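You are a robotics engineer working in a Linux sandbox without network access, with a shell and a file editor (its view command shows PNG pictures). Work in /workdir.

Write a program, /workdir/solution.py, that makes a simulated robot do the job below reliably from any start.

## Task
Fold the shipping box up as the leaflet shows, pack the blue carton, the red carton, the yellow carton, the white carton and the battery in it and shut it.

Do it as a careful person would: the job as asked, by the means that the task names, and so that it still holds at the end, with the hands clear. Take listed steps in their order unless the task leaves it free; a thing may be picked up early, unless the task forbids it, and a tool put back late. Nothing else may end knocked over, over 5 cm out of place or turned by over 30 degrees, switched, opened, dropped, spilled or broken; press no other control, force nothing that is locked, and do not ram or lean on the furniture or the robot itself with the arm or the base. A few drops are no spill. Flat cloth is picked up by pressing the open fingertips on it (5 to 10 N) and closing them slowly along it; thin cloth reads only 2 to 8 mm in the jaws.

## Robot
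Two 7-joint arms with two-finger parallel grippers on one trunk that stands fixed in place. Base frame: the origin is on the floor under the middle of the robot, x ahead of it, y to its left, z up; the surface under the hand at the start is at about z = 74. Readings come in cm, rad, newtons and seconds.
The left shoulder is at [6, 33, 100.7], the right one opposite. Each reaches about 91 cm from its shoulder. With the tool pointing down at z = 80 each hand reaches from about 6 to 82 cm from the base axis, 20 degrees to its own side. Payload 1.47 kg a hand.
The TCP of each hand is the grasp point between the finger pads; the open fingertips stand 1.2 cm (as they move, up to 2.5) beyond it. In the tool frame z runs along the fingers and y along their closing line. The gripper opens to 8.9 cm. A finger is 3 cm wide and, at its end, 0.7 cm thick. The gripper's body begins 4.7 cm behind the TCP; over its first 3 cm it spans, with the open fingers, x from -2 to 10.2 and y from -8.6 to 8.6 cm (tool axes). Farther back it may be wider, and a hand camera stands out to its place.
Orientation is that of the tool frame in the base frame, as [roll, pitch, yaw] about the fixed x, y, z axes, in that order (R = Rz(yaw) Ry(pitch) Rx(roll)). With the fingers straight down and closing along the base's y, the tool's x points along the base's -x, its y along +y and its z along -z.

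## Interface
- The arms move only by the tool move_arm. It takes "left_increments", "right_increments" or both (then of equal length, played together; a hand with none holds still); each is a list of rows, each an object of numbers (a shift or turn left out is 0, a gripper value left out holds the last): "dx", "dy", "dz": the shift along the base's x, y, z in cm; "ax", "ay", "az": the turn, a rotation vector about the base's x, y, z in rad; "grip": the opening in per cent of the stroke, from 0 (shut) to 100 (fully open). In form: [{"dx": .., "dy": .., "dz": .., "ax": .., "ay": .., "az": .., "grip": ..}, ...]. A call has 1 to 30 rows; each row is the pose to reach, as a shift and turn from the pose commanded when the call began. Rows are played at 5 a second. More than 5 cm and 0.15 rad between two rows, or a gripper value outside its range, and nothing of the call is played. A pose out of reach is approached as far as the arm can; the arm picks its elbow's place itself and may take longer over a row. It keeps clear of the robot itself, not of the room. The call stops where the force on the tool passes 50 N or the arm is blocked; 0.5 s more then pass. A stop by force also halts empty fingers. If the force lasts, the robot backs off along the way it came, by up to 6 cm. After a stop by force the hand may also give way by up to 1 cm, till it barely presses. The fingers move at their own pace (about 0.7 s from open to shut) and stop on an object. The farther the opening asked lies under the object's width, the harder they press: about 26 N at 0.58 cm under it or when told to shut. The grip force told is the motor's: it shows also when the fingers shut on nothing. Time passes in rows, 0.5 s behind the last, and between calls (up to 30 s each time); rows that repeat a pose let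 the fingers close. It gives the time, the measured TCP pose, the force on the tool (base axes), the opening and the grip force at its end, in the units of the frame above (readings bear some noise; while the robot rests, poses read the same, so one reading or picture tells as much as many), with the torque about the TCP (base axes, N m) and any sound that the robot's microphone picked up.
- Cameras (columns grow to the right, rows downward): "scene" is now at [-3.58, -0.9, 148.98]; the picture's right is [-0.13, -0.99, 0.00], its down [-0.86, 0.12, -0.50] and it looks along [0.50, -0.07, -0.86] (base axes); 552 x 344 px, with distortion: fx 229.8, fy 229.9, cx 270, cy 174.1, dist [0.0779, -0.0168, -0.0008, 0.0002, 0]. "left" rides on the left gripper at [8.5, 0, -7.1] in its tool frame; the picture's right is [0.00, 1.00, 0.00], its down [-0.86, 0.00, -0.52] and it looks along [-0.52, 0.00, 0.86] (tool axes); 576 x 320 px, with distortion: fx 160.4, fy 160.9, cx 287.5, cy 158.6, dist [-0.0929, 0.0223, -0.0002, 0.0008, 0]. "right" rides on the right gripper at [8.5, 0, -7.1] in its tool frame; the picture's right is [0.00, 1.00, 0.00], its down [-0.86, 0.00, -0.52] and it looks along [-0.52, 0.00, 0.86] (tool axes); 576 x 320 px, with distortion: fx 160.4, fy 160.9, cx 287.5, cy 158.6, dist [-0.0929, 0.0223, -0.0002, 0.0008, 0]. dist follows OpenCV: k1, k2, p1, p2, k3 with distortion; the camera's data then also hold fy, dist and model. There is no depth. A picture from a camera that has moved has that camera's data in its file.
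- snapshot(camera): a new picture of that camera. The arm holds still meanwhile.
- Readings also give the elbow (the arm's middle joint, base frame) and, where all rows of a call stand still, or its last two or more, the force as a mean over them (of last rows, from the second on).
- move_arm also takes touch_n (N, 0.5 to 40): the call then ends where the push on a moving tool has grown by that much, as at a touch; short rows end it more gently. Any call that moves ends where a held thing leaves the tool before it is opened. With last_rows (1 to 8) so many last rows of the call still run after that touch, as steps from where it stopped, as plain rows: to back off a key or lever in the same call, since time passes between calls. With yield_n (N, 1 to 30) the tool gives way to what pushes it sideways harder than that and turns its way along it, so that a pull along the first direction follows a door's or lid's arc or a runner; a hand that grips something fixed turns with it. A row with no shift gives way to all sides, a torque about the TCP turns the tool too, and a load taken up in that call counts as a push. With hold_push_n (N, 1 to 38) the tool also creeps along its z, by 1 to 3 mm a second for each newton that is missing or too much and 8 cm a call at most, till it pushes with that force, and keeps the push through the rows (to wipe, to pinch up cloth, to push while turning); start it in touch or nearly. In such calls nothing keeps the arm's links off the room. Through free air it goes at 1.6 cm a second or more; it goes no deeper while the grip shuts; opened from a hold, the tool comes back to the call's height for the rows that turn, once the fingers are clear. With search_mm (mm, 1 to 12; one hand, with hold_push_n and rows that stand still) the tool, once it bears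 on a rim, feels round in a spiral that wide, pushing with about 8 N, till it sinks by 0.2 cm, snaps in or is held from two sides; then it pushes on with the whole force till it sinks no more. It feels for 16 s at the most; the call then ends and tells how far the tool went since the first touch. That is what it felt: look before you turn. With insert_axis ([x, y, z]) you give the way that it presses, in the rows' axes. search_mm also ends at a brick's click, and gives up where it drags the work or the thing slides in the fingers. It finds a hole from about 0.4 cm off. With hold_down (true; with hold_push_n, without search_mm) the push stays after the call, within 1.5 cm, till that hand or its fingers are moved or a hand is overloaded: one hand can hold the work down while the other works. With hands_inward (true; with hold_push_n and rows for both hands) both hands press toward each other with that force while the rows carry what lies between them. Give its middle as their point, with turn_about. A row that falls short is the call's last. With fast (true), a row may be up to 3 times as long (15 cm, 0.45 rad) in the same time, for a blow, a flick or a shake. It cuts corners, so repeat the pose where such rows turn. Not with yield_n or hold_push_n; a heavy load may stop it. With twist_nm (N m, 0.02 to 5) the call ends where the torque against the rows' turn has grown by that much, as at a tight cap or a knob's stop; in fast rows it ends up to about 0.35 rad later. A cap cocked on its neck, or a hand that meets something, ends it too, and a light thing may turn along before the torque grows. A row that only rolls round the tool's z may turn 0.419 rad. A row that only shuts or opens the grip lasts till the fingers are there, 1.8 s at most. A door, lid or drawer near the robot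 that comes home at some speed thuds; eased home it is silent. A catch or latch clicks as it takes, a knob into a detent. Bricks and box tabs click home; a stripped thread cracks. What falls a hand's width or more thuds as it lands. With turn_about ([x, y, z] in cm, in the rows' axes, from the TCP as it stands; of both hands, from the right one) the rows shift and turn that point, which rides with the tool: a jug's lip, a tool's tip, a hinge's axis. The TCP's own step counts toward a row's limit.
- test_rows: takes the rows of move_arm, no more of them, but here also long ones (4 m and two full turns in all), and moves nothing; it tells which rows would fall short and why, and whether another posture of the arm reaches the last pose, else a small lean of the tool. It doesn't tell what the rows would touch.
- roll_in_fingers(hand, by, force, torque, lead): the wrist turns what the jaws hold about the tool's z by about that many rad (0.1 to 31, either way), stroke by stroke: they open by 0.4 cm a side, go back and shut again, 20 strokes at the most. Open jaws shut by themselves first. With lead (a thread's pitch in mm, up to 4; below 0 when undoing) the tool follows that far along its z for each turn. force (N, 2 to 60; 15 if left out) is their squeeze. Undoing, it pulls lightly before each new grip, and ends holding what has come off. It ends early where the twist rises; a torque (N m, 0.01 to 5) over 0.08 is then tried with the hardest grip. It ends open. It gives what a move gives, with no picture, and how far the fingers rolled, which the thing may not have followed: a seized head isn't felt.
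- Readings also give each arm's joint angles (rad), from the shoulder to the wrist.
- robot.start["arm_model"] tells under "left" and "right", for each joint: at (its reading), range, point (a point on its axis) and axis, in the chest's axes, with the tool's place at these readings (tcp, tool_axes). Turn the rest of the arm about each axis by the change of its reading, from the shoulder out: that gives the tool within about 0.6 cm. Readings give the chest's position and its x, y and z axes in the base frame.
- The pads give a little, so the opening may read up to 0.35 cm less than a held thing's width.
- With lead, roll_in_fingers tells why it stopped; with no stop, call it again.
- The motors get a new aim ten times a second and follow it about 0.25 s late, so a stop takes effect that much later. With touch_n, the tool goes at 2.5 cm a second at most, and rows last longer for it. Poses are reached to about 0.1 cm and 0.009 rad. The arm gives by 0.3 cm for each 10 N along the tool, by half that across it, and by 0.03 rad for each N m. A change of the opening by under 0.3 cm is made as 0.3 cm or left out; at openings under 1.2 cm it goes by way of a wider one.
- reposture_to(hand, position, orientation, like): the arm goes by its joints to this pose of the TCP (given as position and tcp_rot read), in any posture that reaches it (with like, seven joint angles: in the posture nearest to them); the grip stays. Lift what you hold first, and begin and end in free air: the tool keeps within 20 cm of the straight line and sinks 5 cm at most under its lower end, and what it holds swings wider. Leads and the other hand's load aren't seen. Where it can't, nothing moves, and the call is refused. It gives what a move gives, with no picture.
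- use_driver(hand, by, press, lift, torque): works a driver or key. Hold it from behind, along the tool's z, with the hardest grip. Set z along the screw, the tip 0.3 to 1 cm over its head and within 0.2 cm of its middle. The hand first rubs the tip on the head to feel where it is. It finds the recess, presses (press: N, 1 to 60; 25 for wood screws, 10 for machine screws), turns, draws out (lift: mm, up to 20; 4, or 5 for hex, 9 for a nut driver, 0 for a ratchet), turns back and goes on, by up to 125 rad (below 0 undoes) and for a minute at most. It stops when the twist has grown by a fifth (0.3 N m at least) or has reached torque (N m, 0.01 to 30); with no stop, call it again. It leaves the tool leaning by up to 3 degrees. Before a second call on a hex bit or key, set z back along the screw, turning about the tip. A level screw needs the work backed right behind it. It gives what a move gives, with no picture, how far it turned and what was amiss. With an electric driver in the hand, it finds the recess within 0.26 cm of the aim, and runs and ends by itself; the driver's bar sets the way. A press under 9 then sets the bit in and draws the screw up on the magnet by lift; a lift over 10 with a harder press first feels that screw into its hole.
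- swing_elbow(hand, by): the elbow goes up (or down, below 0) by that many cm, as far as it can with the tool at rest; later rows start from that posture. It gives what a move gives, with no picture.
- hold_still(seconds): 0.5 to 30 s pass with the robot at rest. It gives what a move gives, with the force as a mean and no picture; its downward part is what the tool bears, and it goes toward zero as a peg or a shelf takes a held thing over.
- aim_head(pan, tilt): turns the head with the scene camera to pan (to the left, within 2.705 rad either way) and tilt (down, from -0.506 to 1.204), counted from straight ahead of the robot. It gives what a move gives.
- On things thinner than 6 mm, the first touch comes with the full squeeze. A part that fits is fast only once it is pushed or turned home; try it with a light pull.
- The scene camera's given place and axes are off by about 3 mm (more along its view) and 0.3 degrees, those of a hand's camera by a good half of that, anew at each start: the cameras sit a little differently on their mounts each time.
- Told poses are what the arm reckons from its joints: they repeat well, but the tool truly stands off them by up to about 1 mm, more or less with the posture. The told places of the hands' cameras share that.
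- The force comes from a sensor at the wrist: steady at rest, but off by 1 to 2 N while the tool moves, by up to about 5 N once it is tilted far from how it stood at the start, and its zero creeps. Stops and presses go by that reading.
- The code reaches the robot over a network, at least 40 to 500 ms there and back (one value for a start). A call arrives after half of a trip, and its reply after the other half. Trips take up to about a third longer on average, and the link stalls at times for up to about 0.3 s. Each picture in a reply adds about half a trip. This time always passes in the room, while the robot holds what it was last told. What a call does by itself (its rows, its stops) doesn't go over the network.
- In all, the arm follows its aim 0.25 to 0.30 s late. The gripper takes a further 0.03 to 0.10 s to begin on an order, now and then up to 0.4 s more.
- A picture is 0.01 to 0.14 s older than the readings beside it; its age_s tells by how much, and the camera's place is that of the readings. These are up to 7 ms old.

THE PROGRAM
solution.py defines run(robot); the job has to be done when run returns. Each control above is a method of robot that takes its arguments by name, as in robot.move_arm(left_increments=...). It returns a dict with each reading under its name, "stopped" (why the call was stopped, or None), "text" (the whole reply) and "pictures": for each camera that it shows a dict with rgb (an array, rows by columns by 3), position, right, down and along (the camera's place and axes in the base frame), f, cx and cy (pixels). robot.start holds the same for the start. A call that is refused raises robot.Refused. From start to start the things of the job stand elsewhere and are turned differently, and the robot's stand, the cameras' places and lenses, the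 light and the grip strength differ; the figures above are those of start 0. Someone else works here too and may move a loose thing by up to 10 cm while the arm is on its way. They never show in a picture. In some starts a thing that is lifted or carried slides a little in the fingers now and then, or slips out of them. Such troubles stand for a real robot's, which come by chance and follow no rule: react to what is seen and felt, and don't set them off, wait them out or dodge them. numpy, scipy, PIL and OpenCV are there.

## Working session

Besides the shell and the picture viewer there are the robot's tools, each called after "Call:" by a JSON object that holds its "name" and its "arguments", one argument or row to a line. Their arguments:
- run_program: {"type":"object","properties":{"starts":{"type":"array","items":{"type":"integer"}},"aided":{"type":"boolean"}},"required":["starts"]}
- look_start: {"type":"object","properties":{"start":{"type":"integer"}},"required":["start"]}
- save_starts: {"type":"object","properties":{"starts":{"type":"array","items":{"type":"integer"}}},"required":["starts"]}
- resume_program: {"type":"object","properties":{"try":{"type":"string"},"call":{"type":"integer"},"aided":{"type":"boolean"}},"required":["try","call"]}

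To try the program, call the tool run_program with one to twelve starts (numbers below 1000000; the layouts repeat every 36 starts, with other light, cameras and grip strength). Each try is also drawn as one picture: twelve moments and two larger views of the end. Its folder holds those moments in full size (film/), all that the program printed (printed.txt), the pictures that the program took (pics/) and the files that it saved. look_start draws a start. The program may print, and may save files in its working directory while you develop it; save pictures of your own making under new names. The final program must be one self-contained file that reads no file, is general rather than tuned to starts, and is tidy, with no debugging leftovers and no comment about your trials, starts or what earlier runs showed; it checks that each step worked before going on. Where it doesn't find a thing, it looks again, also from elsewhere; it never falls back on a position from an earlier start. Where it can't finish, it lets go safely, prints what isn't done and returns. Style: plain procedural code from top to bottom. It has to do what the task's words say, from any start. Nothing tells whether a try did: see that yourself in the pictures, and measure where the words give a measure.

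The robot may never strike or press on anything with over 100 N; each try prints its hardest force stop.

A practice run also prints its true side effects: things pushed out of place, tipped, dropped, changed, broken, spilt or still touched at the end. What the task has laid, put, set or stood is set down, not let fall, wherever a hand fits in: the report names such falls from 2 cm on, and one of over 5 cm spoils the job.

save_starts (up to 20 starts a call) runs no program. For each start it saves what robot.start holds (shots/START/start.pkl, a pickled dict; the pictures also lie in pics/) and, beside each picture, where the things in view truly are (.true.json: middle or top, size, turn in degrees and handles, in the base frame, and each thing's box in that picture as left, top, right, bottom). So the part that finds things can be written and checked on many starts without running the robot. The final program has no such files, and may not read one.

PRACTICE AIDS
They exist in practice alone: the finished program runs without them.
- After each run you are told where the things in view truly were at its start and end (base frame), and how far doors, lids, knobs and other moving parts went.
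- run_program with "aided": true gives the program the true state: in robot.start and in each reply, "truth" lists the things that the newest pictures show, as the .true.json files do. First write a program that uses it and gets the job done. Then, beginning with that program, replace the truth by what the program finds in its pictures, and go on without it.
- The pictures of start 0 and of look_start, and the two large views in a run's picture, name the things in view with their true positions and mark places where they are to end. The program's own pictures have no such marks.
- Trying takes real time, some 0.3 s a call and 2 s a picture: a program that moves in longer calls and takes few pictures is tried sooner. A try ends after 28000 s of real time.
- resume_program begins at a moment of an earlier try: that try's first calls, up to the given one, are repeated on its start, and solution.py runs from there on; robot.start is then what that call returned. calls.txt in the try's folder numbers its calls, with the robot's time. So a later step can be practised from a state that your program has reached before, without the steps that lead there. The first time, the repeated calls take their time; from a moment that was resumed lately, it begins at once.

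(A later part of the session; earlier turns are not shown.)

Call:
{"name": "resume_program", "arguments": {
  "try": "034_start26",
  "call": 118,
  "aided": true
}}

```text
start 26: the program ran to its end; ended at 348 s after 42 calls; force stops 0; side effects: order box front is still touched; order box inner is still touched; picture: runs/035_start26/film.png
truly, at the start (base frame, cm): shipping box middle [42.8, -6.5, 74.1], turned -95.0 degrees; carton middle [63.1, -27.7, 75.0], turned 95.0 degrees; shipping box inside top [42.9, -6.5, 74.3], turned -95.0 degrees; carton middle [39.1, 17.5, 75.0], turned 117.0 degrees; carton middle [50.7, -27.2, 74.9], turned -70.0 degrees; carton middle [50.8, 23.1, 75.0], turned -21.0 degrees; battery middle [65.8, 28.1, 74.8], turned -55.0 degrees; polish bottle middle [39.2, 32.0, 78.4], turned -90.0 degrees; shipping box right back ear middle [51.3, -18.9, 74.1], turned to 0.0 degrees (shut 90.0, open 0.0); duster middle [54.8, 36.1, 76.0], its own corners [[48.4, 43.3, 76.8], [53.5, 35.3, 74.1], [51.8, 30.9, 75.9], [60.0, 44.0, 74.1]], 26% lying open; shipping box right lid wing middle [60.7, -18.6, 74.1], turned to 0.0 degrees (shut 90.0, open 0.0); oil bottle middle [39.2, 38.5, 77.8], turned -90.0 degrees; shipping box left side middle [43.8, 5.0, 74.1], turned to 0.0 degrees (shut 90.0, open 0.0); shipping box left back ear middle [53.3, 4.1, 74.1], turned to 0.0 degrees (shut 90.0, open 0.0); shipping box right side middle [41.8, -18.1, 74.1], turned to 0.0 degrees (shut 90.0, open 0.0); pick tin middle [32.2, 35.5, 75.4], turned -90.0 degrees
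truly, at the end (base frame, cm): shipping box middle [44.1, -6.1, 74.1], turned -96.0 degrees; carton middle [63.1, -27.7, 75.0], turned 95.0 degrees; shipping box inside top [44.2, -6.1, 74.3], turned -96.0 degrees; carton middle [39.1, 17.5, 75.0], turned 117.0 degrees; carton middle [50.7, -27.2, 74.9], turned -70.0 degrees; carton middle [50.8, 23.1, 75.0], turned -21.0 degrees; battery middle [65.8, 28.1, 74.8], turned -55.0 degrees; shipping box wall top middle [37.3, -5.4, 79.0], turned to 89.9 degrees (shut 90.0, open 0.0); shipping box inner wall middle [37.6, -5.4, 76.6], turned to 90.7 degrees (shut 90.0, open 0.0); shipping box front wall middle [36.9, -5.3, 76.6], turned to 89.7 degrees (shut 90.0, open 0.0); shipping box left lid wing middle [61.7, 2.6, 81.1], turned to -0.0 degrees (shut 90.0, open 0.0); shipping box right side middle [43.1, -15.1, 76.6], turned to 90.7 degrees (shut 90.0, open 0.0); shipping box right back ear middle [49.9, -13.2, 76.5], turned to 96.0 degrees (shut 90.0, open 0.0); shipping box left side middle [45.0, 3.0, 76.6], turned to 91.1 degrees (shut 90.0, open 0.0); shipping box lid flap middle [65.6, -8.4, 86.7], turned to 58.2 degrees (shut 90.0, open 0.0); shipping box lid middle [60.4, -7.8, 80.9], turned to -0.9 degrees (shut 90.0, open 0.0)
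truly, parts that move: shipping box right back ear turns from 90 (shut) to 0 (open) degrees: 0 at the start, -1.2 to 165.9 on the way, 96 at the end; shipping box right lid wing turns from 90 (shut) to 0 (open) degrees: 0 at the start, -0.3 to 89.5 on the way, 34.7 at the end; shipping box left side turns from 90 (shut) to 0 (open) degrees: 0 at the start, 0 to 91.6 on the way, 91.1 at the end; shipping box left back ear turns from 90 (shut) to 0 (open) degrees: 0 at the start, -1 to 165.1 on the way, 96.4 at the end; shipping box right side turns from 90 (shut) to 0 (open) degrees: 0 at the start, 0 to 91.6 on the way, 90.7 at the end; shipping box wall top turns from 90 (shut) to 0 (open) degrees: 93.3 at the start, 89.8 to 93.3 on the way, 89.9 at the end; shipping box front wall turns from 90 (shut) to 0 (open) degrees: 89.4 at the start, 89.4 to 90.5 on the way, 89.7 at the end; shipping box inner wall turns from 90 (shut) to 0 (open) degrees: 85.8 at the start, 85.8 to 90.7 on the way, 90.7 at the end
1.5
flap grip r [22.  -5.2 13.9] F [-0.   0.3  0.1] g 0.29 t 271.3
  box[43.9, -6.2, 74.2] -6/0  : bw=42.7 fw=89.5 iw=89.1 lbe=96.5 ls=91.2 rs=90.8 wt=91.5
flap r [18.6 -5.2 13.7] F [-0.3  0.4  0. ] g 0.32 t 278.4
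  box[44.0, -6.2, 74.1] -6/0  : flap=104.1 fw=89.5 iw=89.1 l=2.2 lbe=96.5 ls=91.2 rbe=96.1 rs=90.8 wt=91.5
  box[43.9, -6.2, 74.2] -6/0  rest: bw=42.1 flap=58.4 fw=89.5 iw=89.1 lbe=96.5 ls=91.2 rbe=96.1 rs=90.8 wt=91.5
wing grip r [ 17.2 -10.7   9.5] F [0.2 0.1 1.4] g 0.29 t 288.4
  box[43.9, -6.2, 74.1] -6/0  : flap=58.4 fw=89.5 iw=89.1 lbe=96.5 ls=91.2 rbe=96.1 rs=90.8 wt=91.4
wing r [15.9 -8.9 11. ] F [ 0.5 -1.6  1.7] g 0.29 t 292.4
  box[43.8, -6.2, 74.1] -6/0  : flap=58.4 fw=89.6 iw=89.1 lbe=96.5 ls=91.2 rbe=96.1 rlw=89.5 rs=90.8 wt=91.4
  box[43.9, -6.2, 74.1] -6/0  half: bw=41.3 flap=58.4 fw=89.5 iw=89.1 lbe=96.5 ls=91.2 rbe=96.1 rlw=45.3 rs=90.8 wt=91.4
pinch r [16.8 -6.7  9.7] F [0.4 0.1 0.4] g 1.09 t 305.5
  box[43.8, -6.1, 74.2] -6/0  : flap=58.2 fw=89.6 iw=89.2 lbe=96.5 ls=91.1 rbe=96.1 rlw=24.6 rs=90.7 wt=91.4
  box[43.8, -6.1, 74.1] -6/0  rest: bw=42.3 flap=58.2 fw=89.5 iw=89.2 lbe=96.5 ls=91.1 rbe=96.1 rlw=34.7 rs=90.7 wt=91.4
grip front r [-6.7 -3.4  1.5] F [-2.4 -2.4  7.8] g 0.96 t 320.9
  box[44.0, -6.1, 74.1] -6/0  : bw=41.0 fw=89.8 iw=90.7 lbe=96.4 ls=91.1 rbe=96.1 rs=90.7 wt=89.9
   NOTE left hand out of reach, approached as far as the arm can: row 5 (row 5: the arm is stretched; short by 0.5 cm and 0.017 rad)
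   SHORT left [1.3  7.91 7.18]
wing grip l [17.9 19.  16.3] F [ 0.1 -1.1  0.4] g 4.32 t 326.7
  box[44.1, -6.0, 74.1] -6/0  : bw=41.0 fw=89.7 iw=90.7 lbe=96.4 ls=91.1 rbe=96.0 rs=90.7 wt=89.9
wing l [15.7  8.8 10.9] F [ 0.1 -0.4 -0.4] g 0.0 t 331.9
  box[44.0, -6.1, 74.1] -6/0  : flap=58.2 fw=89.7 iw=90.7 lbe=96.4 ls=91.1 rbe=96.0 rs=90.7 wt=89.9
  box[44.0, -6.1, 74.1] -6/0  half: bw=36.6 flap=58.2 fw=89.7 iw=90.7 ls=91.1 rbe=96.0 rs=90.7 wt=89.9
   NOTE left hand out of reach, approached as far as the arm can: row 7 (row 7: the arm is stretched; short by 1.2 cm and 0.14 rad)
   SHORT left [0.72 7.45 0.5 ]
pinch l [17.  14.3 10.2] F [ 0.7 -1.  -0. ] g 4.99 t 344.5
  box[44.1, -6.1, 74.1] -6/0  : bw=36.6 flap=58.2 fw=89.7 iw=90.7 ls=91.1 rbe=96.0 rs=90.7 wt=89.9
   NOTE left hand out of reach, approached as far as the arm can: row 1 (row 1: the arm is stretched; short by 1.3 cm and 0.017 rad)
   SHORT left [-0.43 -2.51  0.43]
  box[44.1, -6.1, 74.1] -6/0  rest: flap=58.2 fw=89.7 iw=90.7 ls=91.1 rbe=96.0 rs=90.7 wt=89.9
```

```bash
cd /workdir; cat lib2.py; echo ------; cat steps.py
```

```text
import numpy as np, cv2
from scipy.spatial.transform import Rotation as Rot
np.set_printoptions(precision=2,suppress=True,linewidth=200)
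DOWN=np.array([[-1.,0,0],[0,1,0],[0,0,-1]])
HANDS=('left','right'); HAND={1:'left',-1:'right'}
S={'cmd':{},'grip':{},'c':np.array([50,0,74.]),'B':np.eye(3)}
def turn(axis,a): return Rot.from_rotvec(np.radians(a)*np.array(axis,float)).as_matrix()
def rz(a): return turn([0,0,1],a)
def sind(a): return np.sin(np.radians(a))
def cosd(a): return np.cos(np.radians(a))
def lean(toward,tilt,yaw=180): return turn([-sind(toward),cosd(toward),0],tilt)@rz(yaw)@DOWN
def pose(h):
    r=S['r']; return np.array(r[h+'_position'],float),Rot.from_euler('xyz',r[h+'_tcp_rot']).as_matrix()
def sync(h):
    p,R=pose(h); f=np.array(S['r'][h+'_force'])
    if np.linalg.norm(f)<3: f=f*0
    S['cmd'][h]=(p-0.015*f-0.015*R[:,2]*(R[:,2]@f),R)
def begin(robot):
    S['robot']=robot; S['r']=robot.start
    for h in HANDS:
        sync(h); S['grip'][h]=min(100,max(0,S['r'][h+'_finger_gap']/8.88*100))
def setbox(c,yaw): S['c']=np.array([c[0],c[1],74.]); S['B']=rz(yaw)
def reach(gap): return np.interp(gap,[0,0.89,2.22,4.44,6.66,8.88],[2.45,2.51,2.53,2.37,1.96,1.23])
def tipoff(R,gap,finger):
    return np.array([0,0 if finger is None else np.sign(R[:,1]@np.array(finger))*gap/2,reach(gap)])
def tip(p,R,gap=0,finger=None):
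    return S['c']+S['B']@(np.array(p,float)-R@tipoff(R,gap,finger)),S['B']@R,gap/8.88*100
def where(h,finger=None):
    p,R=pose(h); R=S['B'].T@R
    return S['B'].T@(p-S['c'])+R@tipoff(R,S['r'][h+'_finger_gap'],finger)
def force(h): return S['B'].T@np.array(S['r'].get(h+'_mean force',S['r'][h+'_force']))
def move(paths,step=4.0,astep=0.14,**kw):
    paths={h:(w if isinstance(w,list) else [w]) for h,w in paths.items()}
    m=max(len(w) for w in paths.values())
    last={h:S['cmd'][h]+(S['grip'][h],) for h in paths}
    seq={h:[] for h in paths}
    for i in range(m):
        n=1;seg={}
        for h,w in paths.items():
            p,R,g=w[min(i,len(w)-1)]; p0,R0,g0=last[h]
            d=np.array(p,float)-p0; r=Rot.from_matrix(R@R0.T).as_rotvec()
            n=int(max(n,np.ceil(np.linalg.norm(d)/step),np.ceil(np.linalg.norm(r)/astep),np.ceil(abs(g-g0)/20)))
            seg[h]=(p0,R0,g0,d,r,g); last[h]=(np.array(p,float),R,g)
        for h,(p0,R0,g0,d,r,g) in seg.items():
            seq[h]+=[(p0+d*k/n,Rot.from_rotvec(r*k/n).as_matrix()@R0,g0+(g-g0)*k/n) for k in range(1,n+1)]
    N=len(next(iter(seq.values())));i=0
    while i<N:
        j=i;args={h+'_increments':[] for h in seq}
        while j<N and j-i<30:
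            rv={h:Rot.from_matrix(seq[h][j][1]@S['cmd'][h][1].T).as_rotvec() for h in seq}
            if max(np.linalg.norm(v) for v in rv.values())>2.8: break
            for h in seq:
                row=dict(zip(['dx','dy','dz','ax','ay','az'],map(float,np.r_[seq[h][j][0]-S['cmd'][h][0],rv[h]])))
                row['grip']=float(np.clip(seq[h][j][2],0,100)); args[h+'_increments'].append(row)
            j+=1
        r=S['r']=S['robot'].move_arm(**args,**kw)
        for h in seq:
            S['grip'][h]=seq[h][j-1][2]; S['cmd'][h]=seq[h][j-1][:2]
        notes=[l for l in r['text'].split('\n') if not l.startswith(('t:','stops so','left_','right_','chest','head','truth')) and 'joints allow' not in l]
        for l in notes: print('   NOTE',l[:260])
        for h in seq:
            if not r['stopped'] and np.linalg.norm(pose(h)[0]-S['cmd'][h][0])>0.6+0.1*np.linalg.norm(r[h+"_force"]):
                print('   SHORT',h,pose(h)[0]-S['cmd'][h][0]); sync(h)
        if r['stopped']:
            for h in HANDS: sync(h)
            if 'left the tool' not in r['text']: return False
            j=i+int(r['text'].split('stopped in row ')[1].split()[0])-1
        i=j
    return True
def rise(h,z):
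    p,R=S['cmd'][h]; return np.array([p[0],p[1],max(p[2],74+z)]),R,S['grip'][h]
def wait(t): S['r']=S['robot'].hold_still(seconds=t)
ANG={}
def look(cam='scene',tag='',take=False):
    r=S['robot'].snapshot(camera=cam); out=[]
    T=r.get('truth',[])
    if isinstance(T,dict): T=T.get('things',T)
    S['T']=T
    for t in T:
        if 'now' in t: ANG[t['name'][13:]]=t['now']; out.append('%s=%.1f'%(''.join(w[0] for w in t['name'][13:].split()) if 'flap' not in t['name'] else 'flap',t['now']))
        if t['name']=='shipping box':
            S['true']=(t['centre'],t['yaw']+90); print('  box%s %.0f/%s'%(t['centre'],t['yaw']+90,t['tilt']),end='')
            if take: setbox(np.array(t['centre'])+0.0,t['yaw']+90)
    print('  %s:'%(tag),' '.join(sorted(o for o in out if abs(float(o.split('=')[1]))>2))); return r
def rep(h,tag='',finger=None): print(tag,h[0],where(h,finger).round(1),'F',force(h).round(1),'g',S['r'][h+'_finger_gap'],'t',S['r']['t'])
def home():
    for s in (1,-1):
        h=HAND[s]
        S['r']=S['robot'].reposture_to(hand=h,position=[42,24*s,100],orientation=[np.pi,0,0],like=[0.24*s,-0.36,0,2.3,0,1.2,0.24*s]); sync(h); rep(h,'home')
------
Z=np.array([0,0,1.])
def aside(s): return tip((0,17*s,12),lean(90*s,25))
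def away(s):
    h=HAND[s]; move({h:[rise(h,11),aside(s)]})
def nudge(h,d):
    p,R=S['cmd'][h]; return p+S['B']@np.array(d,float),R,S['grip'][h]
def hold(s,u,v,tilt=25,press=1.2,toward=90):
    h=HAND[s]; R=lean(toward*s,tilt)
    move({h:[rise(h,11),tip((u,v,9),R),tip((u,v,1.0),R),tip((u,v,0.3),R),tip((u-0.2,v+0.15*s,0.3-press/2),R),tip((u-0.4,v+0.3*s,0.3-press),R)]}); rep(h,'hold')
def brace(s,push):
    h=HAND[s]; f=force(h)
    move({h:nudge(h,np.r_[(f[:2]-push[:2])/14,(f[2]-28)/30])}); rep(h,'brace')
def lift(s,hinge,out,width,yaw,angles,squeeze=10,shrink=0):
    """hinge: (u,v) of the point on the crease; out: direction (deg) from crease to the free edge"""
    h=HAND[s]; d=np.array([cosd(out),sind(out),0]); H=np.array([*hinge,0]); gap=6
    def at(r,a,z): return tip(H+d*r*cosd(a)+Z*(z+r*sind(a)),lean(out,6+a/3,yaw),gap,d)
    brace(-s,-4*d)
    r=width-0.7
    move({h:[rise(h,11),at(width+0.6,0,9),at(width+0.6,0,0.8),at(width+0.6,0,0.2),at(width+0.6,0,-0.15),at(width+0.6,0,-0.3),at(width,0,-0.35),at(r,0,-0.4)]+[at(r,0,z) for z in (-0.25,-0.15,-0.05,0.05)]})
    print(where(h,d),force(h)); r-=np.clip((squeeze-force(h)@d)/12,-0.5,0.6)
    move({h:[at(r,0,0.05)]*2+[at(r-shrink*a/50,a,0.05) for a in angles]}); rep(h,'lifted',d); look(h)
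    ok=force(h)@d>1.5
    move({h:nudge(h,d*2.5+Z*0.5)},step=1)
    if not ok: raise SystemExit
def side(s):
    h=HAND[s]
    lift(s,(0,9.15*s),90*s,4.85,180,np.r_[1:15:2,16:53:4])
    R=lean(90*s,33)
    def at(a): return tip((0,s*(9.15+3.8*cosd(a)+0.5*sind(a)),max(0.6,0.15+3.8*sind(a)-0.5*cosd(a))),R)
    move({h:[tip((0,s*15.5,5),R),tip((0,s*15,0.6),R)]+[at(a) for a in np.linspace(15,144,14)]},step=2); wait(6); rep(h,'folded'); look(h)
    move({h:[at(a) for a in (130,115,100,90,80,70)]+[tip((0,s*13,9),R)]},step=2); look(h,'rest',True)
def ear(s,e,hand=None):
    h=hand or HAND[s]; R=lean(0,0); inner=(0,-s,0)
    def at(a,gap=6.5,z=2.5,rho=4.2,back=0):
        u=e*(6.82+rho*cosd(a)+0.15*sind(a)+1.5); v=(9.5 if e<0 else 9.2)-rho*sind(a)+0.15*cosd(a)+(0.9 if a<90 else 0)+back
        return tip((u,s*v,z),R,gap,inner)
    def pinch(gap,z=2.5): return tip((e*1.6,s*(9.3-gap),z),R,gap,inner)
    move({h:[rise(h,11),at(0,z=9,back=1.6),at(0,back=1.6)]+[at(a) for a in np.linspace(0,115,12)]+[pinch(4.5),pinch(3),pinch(1.7)]},step=2.5)
    wait(3); rep(h,'pinched',inner); look(h)
    move({h:[pinch(4),pinch(4,9)]},step=2); look(h,'rest',True)
def front(s):
    h=HAND[s]; yaw=180+90*s; inner=(1,0,0)
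    lift(s,(-7.15,0),180,10.15,yaw,np.r_[1:12:1.2,13:30:2,32:54:3],shrink=0.6)
    clamp(-s,2.5)
    R=lean(180,31,yaw)
    def up(a): return tip((-7.15-9*cosd(a)-0.75*sind(a),1.5*s,max(0.6,0.15+9*sind(a)-0.5*cosd(a))),R)
    move({h:[tip((-19,1.5*s,6),R),tip((-18.5,1.5*s,0.8),R)]+[up(a) for a in np.linspace(10,88,10)]},step=2); rep(h,'up'); look(h)
    roll(s)
def roll(s):
    h=HAND[s]; yaw=180+90*s; inner=(1,0,0); v=1.5*s
    def over(b):
        t=np.interp(b,[50,115],[31,0]); R=lean(180,t,yaw)
        n=np.array([-cosd(b),0,sind(b)]); d=np.array([sind(b),0,cosd(b)])
        w=np.interp(b,[0,20,90,180],[0,12,52,62])
        H=np.array([-7.15,v,4.97])+0.69*np.array([sind(w),0,cosd(w)])
        rho=np.interp(b,[0,70,160],[4.2,4.2,3.7])
        p=H+rho*d+(0.15+max(0,0.7*cosd(b+t)))*n
        return tip(p,R,min(6,max(0,p[0]+7.3)/cosd(t)),inner)
    for b in range(0,180,20):
        ok=move({h:[over(b+k) for k in (5,10,15,20)]}); rep(h,b+20,inner); look(h)
        if not ok or np.linalg.norm(force(h))>25: raise SystemExit
    R=lean(0,0,yaw)
    move({h:[tip((-6.8,v,1.6),R,0)]*3}); rep(h,'pinch'); print(S['r'][h+'_gripper_force']); look(h)
    move({h:[tip((-6.8,v,z),R,0) for z in (1.3,1.0,0.7,0.5)]}); rep(h,'down'); print(S['r'][h+'_gripper_force']); look(h)
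    move({h:[tip((-6.8,v,1.0),R,3.5)]*2+[tip((-6.8,v,9),R,3.5)]}); look(h,'rest',True)
def clamp(s,u):
    h=HAND[s]; R=lean(0,0); Q=lean(-90*s,1.5)
    move({h:[rise(h,6),tip((u,9.7*s,7),R,4),tip((u,9.7*s,1.0),R,4),tip((u,9.15*s,0.9),Q,0.8),tip((u,9.15*s,0.9),Q,0),tip((u,9.15*s,0.9),Q,0),tip((u,9.15*s,0.5),Q,0)]}); rep(h,'clamp'); look(h)
def seat(s):
    h=HAND[s]; o=HAND[-s]; R=lean(-90*s,35); v=-6.5*s
    p,Q=S['cmd'][o]
    move({o:[(p,Q,35),(p+Z*8,Q,35),tip((-3,v*1.3,10),R),tip((-6.6,v,8),R),tip((-6.6,v,6),R)]}); rep(o,'over')
    move({o:[tip((-6.6,v,z),R) for z in (5.6,5.2,4.9,4.6)]}); rep(o,'press'); look(h)
    p,Q=S['cmd'][h]
    move({h:[(p,Q,15)]*2}); rep(o,'eased'); rep(h); look(h)
    move({h:[(p,Q,0)]*2}); rep(o,'shut'); rep(h); look(h)
    move({h:[(p,Q,35)]*2+[(p+Z*8,Q,35)]}); look(h)
    move({o:tip((-6.6,v*1.3,10),R)}); look(h,'rest',True)
def grip_front(s,v=3.5):
    h=HAND[s]; R=lean(0,0,180+90*s)
    move({h:[rise(h,11),tip((-6.8,v*s,9),R,3),tip((-6.8,v*s,1.6),R,3),tip((-6.8,v*s,1.5),R,0),tip((-6.8,v*s,1.5),R,0),tip((-6.8,v*s,1.2),R,0)]}); rep(h,'grip front')
def leave(s):
    h=HAND[s]; p,R=S['cmd'][h]
    move({h:[(p+Z*0.2,R,35),(p+Z*0.2,R,35),(p+Z*8,R,35),aside(s)]})
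def back(s):
    h=HAND[s]; o=HAND[-s]; p0,R0=S['cmd'][o]; piv=S['c']+S['B']@np.array([-7.3,0,0]); ax=S['B'][:,1]
    def tilted(t): T=turn(ax,-t); return piv+T@(p0-piv),T@R0,0
    R=lean(90*s,50); r=11.3
    def at(a):
        t=np.interp(a,[36,60],[50,72])
        return tip((8.75+r*cosd(a),10.5*s,0.15+r*sind(a)-2.3/np.tan(np.radians(t))-1.1/sind(t)),lean(90*s,t))
    move({h:[rise(h,11),tip((17.5,19*s,9),R),tip((17.5,18*s,3.2),R)],o:[tilted(0),tilted(10),tilted(20)]})
    move({h:at(34)},step=2.5)
    move({h:[at(a) for a in (34,36,40,45)],o:[tilted(t) for t in (15,10,5,0)]}); rep(h,'down'); rep(o)
    move({h:[at(a) for a in np.linspace(50,97,9)]}); wait(4); rep(h,'up'); rep(o); look('scene')
    move({h:[at(a) for a in np.linspace(90,50,5)]+[tip((17,19*s,9),lean(90*s,65))]}); look('scene','rest',True)
V=np.array([0,1.,0])
def elev(a): return np.array([cosd(a),0,sind(a)])
def inplane(out,along,g):
    z=-(cosd(g)*out+sind(g)*along); x=sind(g)*out-cosd(g)*along
    return np.array([x,np.cross(z,x),z]).T
def hinge2(a): return np.array([7.15,0,0.15])+4.8*elev(a)
def flap(s,a=54,top=108):
    h=HAND[s]; C=hinge2(a)+13.3*elev(a); g=30
    def at(f,gap=0,back=0):
        R=inplane(s*V,elev(a+f),g); return tip(C+5.2*s*V+2.1*elev(a+f)-back*R[:,2],R,gap)
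    move({h:[at(0,6,10),at(0,6),at(0,0.8),at(0),at(0)]}); rep(h,'flap grip'); look('scene')
    move({h:[at(f) for f in np.arange(7.5,top+1,7.5)]}); wait(2); rep(h,'flap'); look('scene')
    move({h:[at(90),at(75),at(62),at(62,3),at(62,3,7)]}); look('scene','rest',True)
def wing(s,a=54,top=92):
    h=HAND[s]; e=elev(a); n=elev(a+90); C=hinge2(a)+8.76*s*V; g=48
    def at(w,gap=0,back=0):
        out=s*V*cosd(w)+n*sind(w); R=inplane(out,e,g); return tip(C+2*out+8.8*e-back*R[:,2],R,gap)
    move({h:[at(0,6,9),at(0,6),at(0,0.8),at(0),at(0)]}); rep(h,'wing grip'); look('scene')
    move({h:[at(w) for w in np.arange(7.5,top+1,7.5)]}); rep(h,'wing'); look('scene')
    move({h:[at(70),at(52),at(52,3),at(52,3,6)]}); look('scene','half')
    R=inplane(s*V,e,g)
    def push(w,y,gap): return tip(C+w*s*V+8.8*e+y*n,R,gap,n)
    move({h:[push(6,2.3,5),push(3.5,2.3,5)]+[push(w,2.5,4) for w in (2.5,1.5,0.5)]+[push(-0.7,2.5,3.2),push(-1.5,2.3,2.7),push(-2,1.7,2),push(-2.1,1.0,1.2)]},step=2); wait(3); rep(h,'pinch'); look('scene')
    move({h:[push(-2,2.5,3.5),push(0,3,4),push(3,3,5),push(7,3,5)]},step=2.5); look('scene','rest',True)
```

```bash
cd /workdir; cat runs/035_start26/printed.txt | cut -c1-260; echo; tail -40 solution.py; nproc; free -g
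```

```text
down r [ 16.8 -10.5   5.4] F [ 0.2 -0.5 -1.9] g 0.0 t 253.5
 l [-6.9  3.5  1.5] F [0.2 1.1 5.2] g 0.96 t 253.5
up r [  7.5 -10.5   9.5] F [ 2.2 -0.1  0.4] g 0.0 t 261.1
 l [-7.   3.5  1.5] F [-0.9  0.4  5.8] g 0.96 t 261.1
  box[43.8, -6.3, 74.2] -7/1  : bw=90.7 fw=90.0 iw=89.1 l=8.0 lbe=96.5 ls=91.2 rbe=96.1 rlw=3.5 rs=90.8 wt=91.6
  box[43.9, -6.2, 74.2] -6/0  rest: bw=43.2 fw=89.5 iw=89.1 lbe=96.5 ls=91.2 rbe=96.1 rs=90.8 wt=91.5
flap grip r [22.  -5.2 13.9] F [-0.   0.3  0.1] g 0.29 t 271.3
  box[43.9, -6.2, 74.2] -6/0  : bw=42.7 fw=89.5 iw=89.1 lbe=96.5 ls=91.2 rs=90.8 wt=91.5
flap r [18.6 -5.2 13.7] F [-0.3  0.4  0. ] g 0.32 t 278.4
  box[44.0, -6.2, 74.1] -6/0  : flap=104.1 fw=89.5 iw=89.1 l=2.2 lbe=96.5 ls=91.2 rbe=96.1 rs=90.8 wt=91.5
  box[43.9, -6.2, 74.2] -6/0  rest: bw=42.1 flap=58.4 fw=89.5 iw=89.1 lbe=96.5 ls=91.2 rbe=96.1 rs=90.8 wt=91.5
wing grip r [ 17.2 -10.7   9.5] F [0.2 0.1 1.4] g 0.29 t 288.4
  box[43.9, -6.2, 74.1] -6/0  : flap=58.4 fw=89.5 iw=89.1 lbe=96.5 ls=91.2 rbe=96.1 rs=90.8 wt=91.4
wing r [15.9 -8.9 11. ] F [ 0.5 -1.6  1.7] g 0.29 t 292.4
  box[43.8, -6.2, 74.1] -6/0  : flap=58.4 fw=89.6 iw=89.1 lbe=96.5 ls=91.2 rbe=96.1 rlw=89.5 rs=90.8 wt=91.4
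  box[43.9, -6.2, 74.1] -6/0  half: bw=41.3 flap=58.4 fw=89.5 iw=89.1 lbe=96.5 ls=91.2 rbe=96.1 rlw=45.3 rs=90.8 wt=91.4
pinch r [16.8 -6.7  9.7] F [0.4 0.1 0.4] g 1.09 t 305.5
  box[43.8, -6.1, 74.2] -6/0  : flap=58.2 fw=89.6 iw=89.2 lbe=96.5 ls=91.1 rbe=96.1 rlw=24.6 rs=90.7 wt=91.4
  box[43.8, -6.1, 74.1] -6/0  rest: bw=42.3 flap=58.2 fw=89.5 iw=89.2 lbe=96.5 ls=91.1 rbe=96.1 rlw=34.7 rs=90.7 wt=91.4
grip front r [-6.7 -3.4  1.5] F [-2.4 -2.4  7.8] g 0.96 t 320.9
  box[44.0, -6.1, 74.1] -6/0  : bw=41.0 fw=89.8 iw=90.7 lbe=96.4 ls=91.1 rbe=96.1 rs=90.7 wt=89.9
   NOTE left hand out of reach, approached as far as the arm can: row 5 (row 5: the arm is stretched; short by 0.5 cm and 0.017 rad)
   SHORT left [1.3  7.91 7.18]
wing grip l [17.9 19.  16.3] F [ 0.1 -1.1  0.4] g 4.32 t 326.7
  box[44.1, -6.0, 74.1] -6/0  : bw=41.0 fw=89.7 iw=90.7 lbe=96.4 ls=91.1 rbe=96.0 rs=90.7 wt=89.9
wing l [15.7  8.8 10.9] F [ 0.1 -0.4 -0.4] g 0.0 t 331.9
  box[44.0, -6.1, 74.1] -6/0  : flap=58.2 fw=89.7 iw=90.7 lbe=96.4 ls=91.1 rbe=96.0 rs=90.7 wt=89.9
  box[44.0, -6.1, 74.1] -6/0  half: bw=36.6 flap=58.2 fw=89.7 iw=90.7 ls=91.1 rbe=96.0 rs=90.7 wt=89.9
   NOTE left hand out of reach, approached as far as the arm can: row 7 (row 7: the arm is stretched; short by 1.2 cm and 0.14 rad)
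   SHORT left [0.72 7.45 0.5 ]
pinch l [17.  14.3 10.2] F [ 0.7 -1.  -0. ] g 4.99 t 344.5
  box[44.1, -6.1, 74.1] -6/0  : bw=36.6 flap=58.2 fw=89.7 iw=90.7 ls=91.1 rbe=96.0 rs=90.7 wt=89.9
   NOTE left hand out of reach, approached as far as the arm can: row 1 (row 1: the arm is stretched; short by 1.3 cm and 0.017 rad)
   SHORT left [-0.43 -2.51  0.43]
  box[44.1, -6.1, 74.1] -6/0  rest: flap=58.2 fw=89.7 iw=90.7 ls=91.1 rbe=96.0 rs=90.7 wt=89.9

    R=lean(90*s,50); r=11.3
    def at(a):
        t=np.interp(a,[36,60],[50,72])
        return tip((8.75+r*cosd(a),10.5*s,0.15+r*sind(a)-2.3/np.tan(np.radians(t))-1.1/sind(t)),lean(90*s,t))
    move({h:[rise(h,11),tip((17.5,19*s,9),R),tip((17.5,18*s,3.2),R)],o:[tilted(0),tilted(10),tilted(20)]})
    move({h:at(34)},step=2.5)
    move({h:[at(a) for a in (34,36,40,45)],o:[tilted(t) for t in (15,10,5,0)]}); rep(h,'down'); rep(o)
    move({h:[at(a) for a in np.linspace(50,97,9)]}); wait(4); rep(h,'up'); rep(o); look('scene')
    move({h:[at(a) for a in np.linspace(90,50,5)]+[tip((17,19*s,9),lean(90*s,65))]}); look('scene','rest',True)
V=np.array([0,1.,0])
def elev(a): return np.array([cosd(a),0,sind(a)])
def inplane(out,along,g):
    z=-(cosd(g)*out+sind(g)*along); x=sind(g)*out-cosd(g)*along
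    return np.array([x,np.cross(z,x),z]).T
def hinge2(a): return np.array([7.15,0,0.15])+4.8*elev(a)
def flap(s,a=54,top=108):
    h=HAND[s]; C=hinge2(a)+13.3*elev(a); g=30
    def at(f,gap=0,back=0):
        R=inplane(s*V,elev(a+f),g); return tip(C+5.2*s*V+2.1*elev(a+f)-back*R[:,2],R,gap)
    move({h:[at(0,6,10),at(0,6),at(0,0.8),at(0),at(0)]}); rep(h,'flap grip'); look('scene')
    move({h:[at(f) for f in np.arange(7.5,top+1,7.5)]}); wait(2); rep(h,'flap'); look('scene')
    move({h:[at(90),at(75),at(62),at(62,3),at(62,3,7)]}); look('scene','rest',True)
def wing(s,a=54,top=92):
    h=HAND[s]; e=elev(a); n=elev(a+90); C=hinge2(a)+8.76*s*V; g=48
    def at(w,gap=0,back=0):
        out=s*V*cosd(w)+n*sind(w); R=inplane(out,e,g); return tip(C+2*out+8.8*e-back*R[:,2],R,gap)
    move({h:[at(0,6,9),at(0,6),at(0,0.8),at(0),at(0)]}); rep(h,'wing grip'); look('scene')
    move({h:[at(w) for w in np.arange(7.5,top+1,7.5)]}); rep(h,'wing'); look('scene')
    move({h:[at(70),at(52),at(52,3),at(52,3,6)]}); look('scene','half')
    R=inplane(s*V,e,g)
    def push(w,y,gap): return tip(C+w*s*V+8.8*e+y*n,R,gap,n)
    move({h:[push(6,2.3,5),push(3.5,2.3,5)]+[push(w,2.5,4) for w in (2.5,1.5,0.5)]+[push(-0.7,2.5,3.2),push(-1.5,2.3,2.7),push(-2,1.7,2),push(-2.1,1.0,1.2)]},step=2); wait(3); rep(h,'pinch'); look('scene')
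    move({h:[push(-2,2.5,3.5),push(0,3,4),push(3,3,5),push(7,3,5)]},step=2.5); look('scene','rest',True)
def run(robot):
  try:
    begin(robot); setbox((44.0,-6.2),-5.7); S['cmd']['left']=nudge('left',(0,0,0))[:2]; S['grip']['left']=0
    back(-1); a=ANG.get('back wall',54); flap(-1,a); wing(-1,a)
    move({'right':tip((8,-24,22),lean(-90,25,90))}); leave(1); grip_front(-1); look('scene')
    move({'left':tip((10,24,22),lean(90,25,270))}); wing(1,a)
  except SystemExit: pass
2
               total        used        free      shared  buff/cache   available
Mem:               3           0           3           0           0           3
Swap:              0           0           0
```

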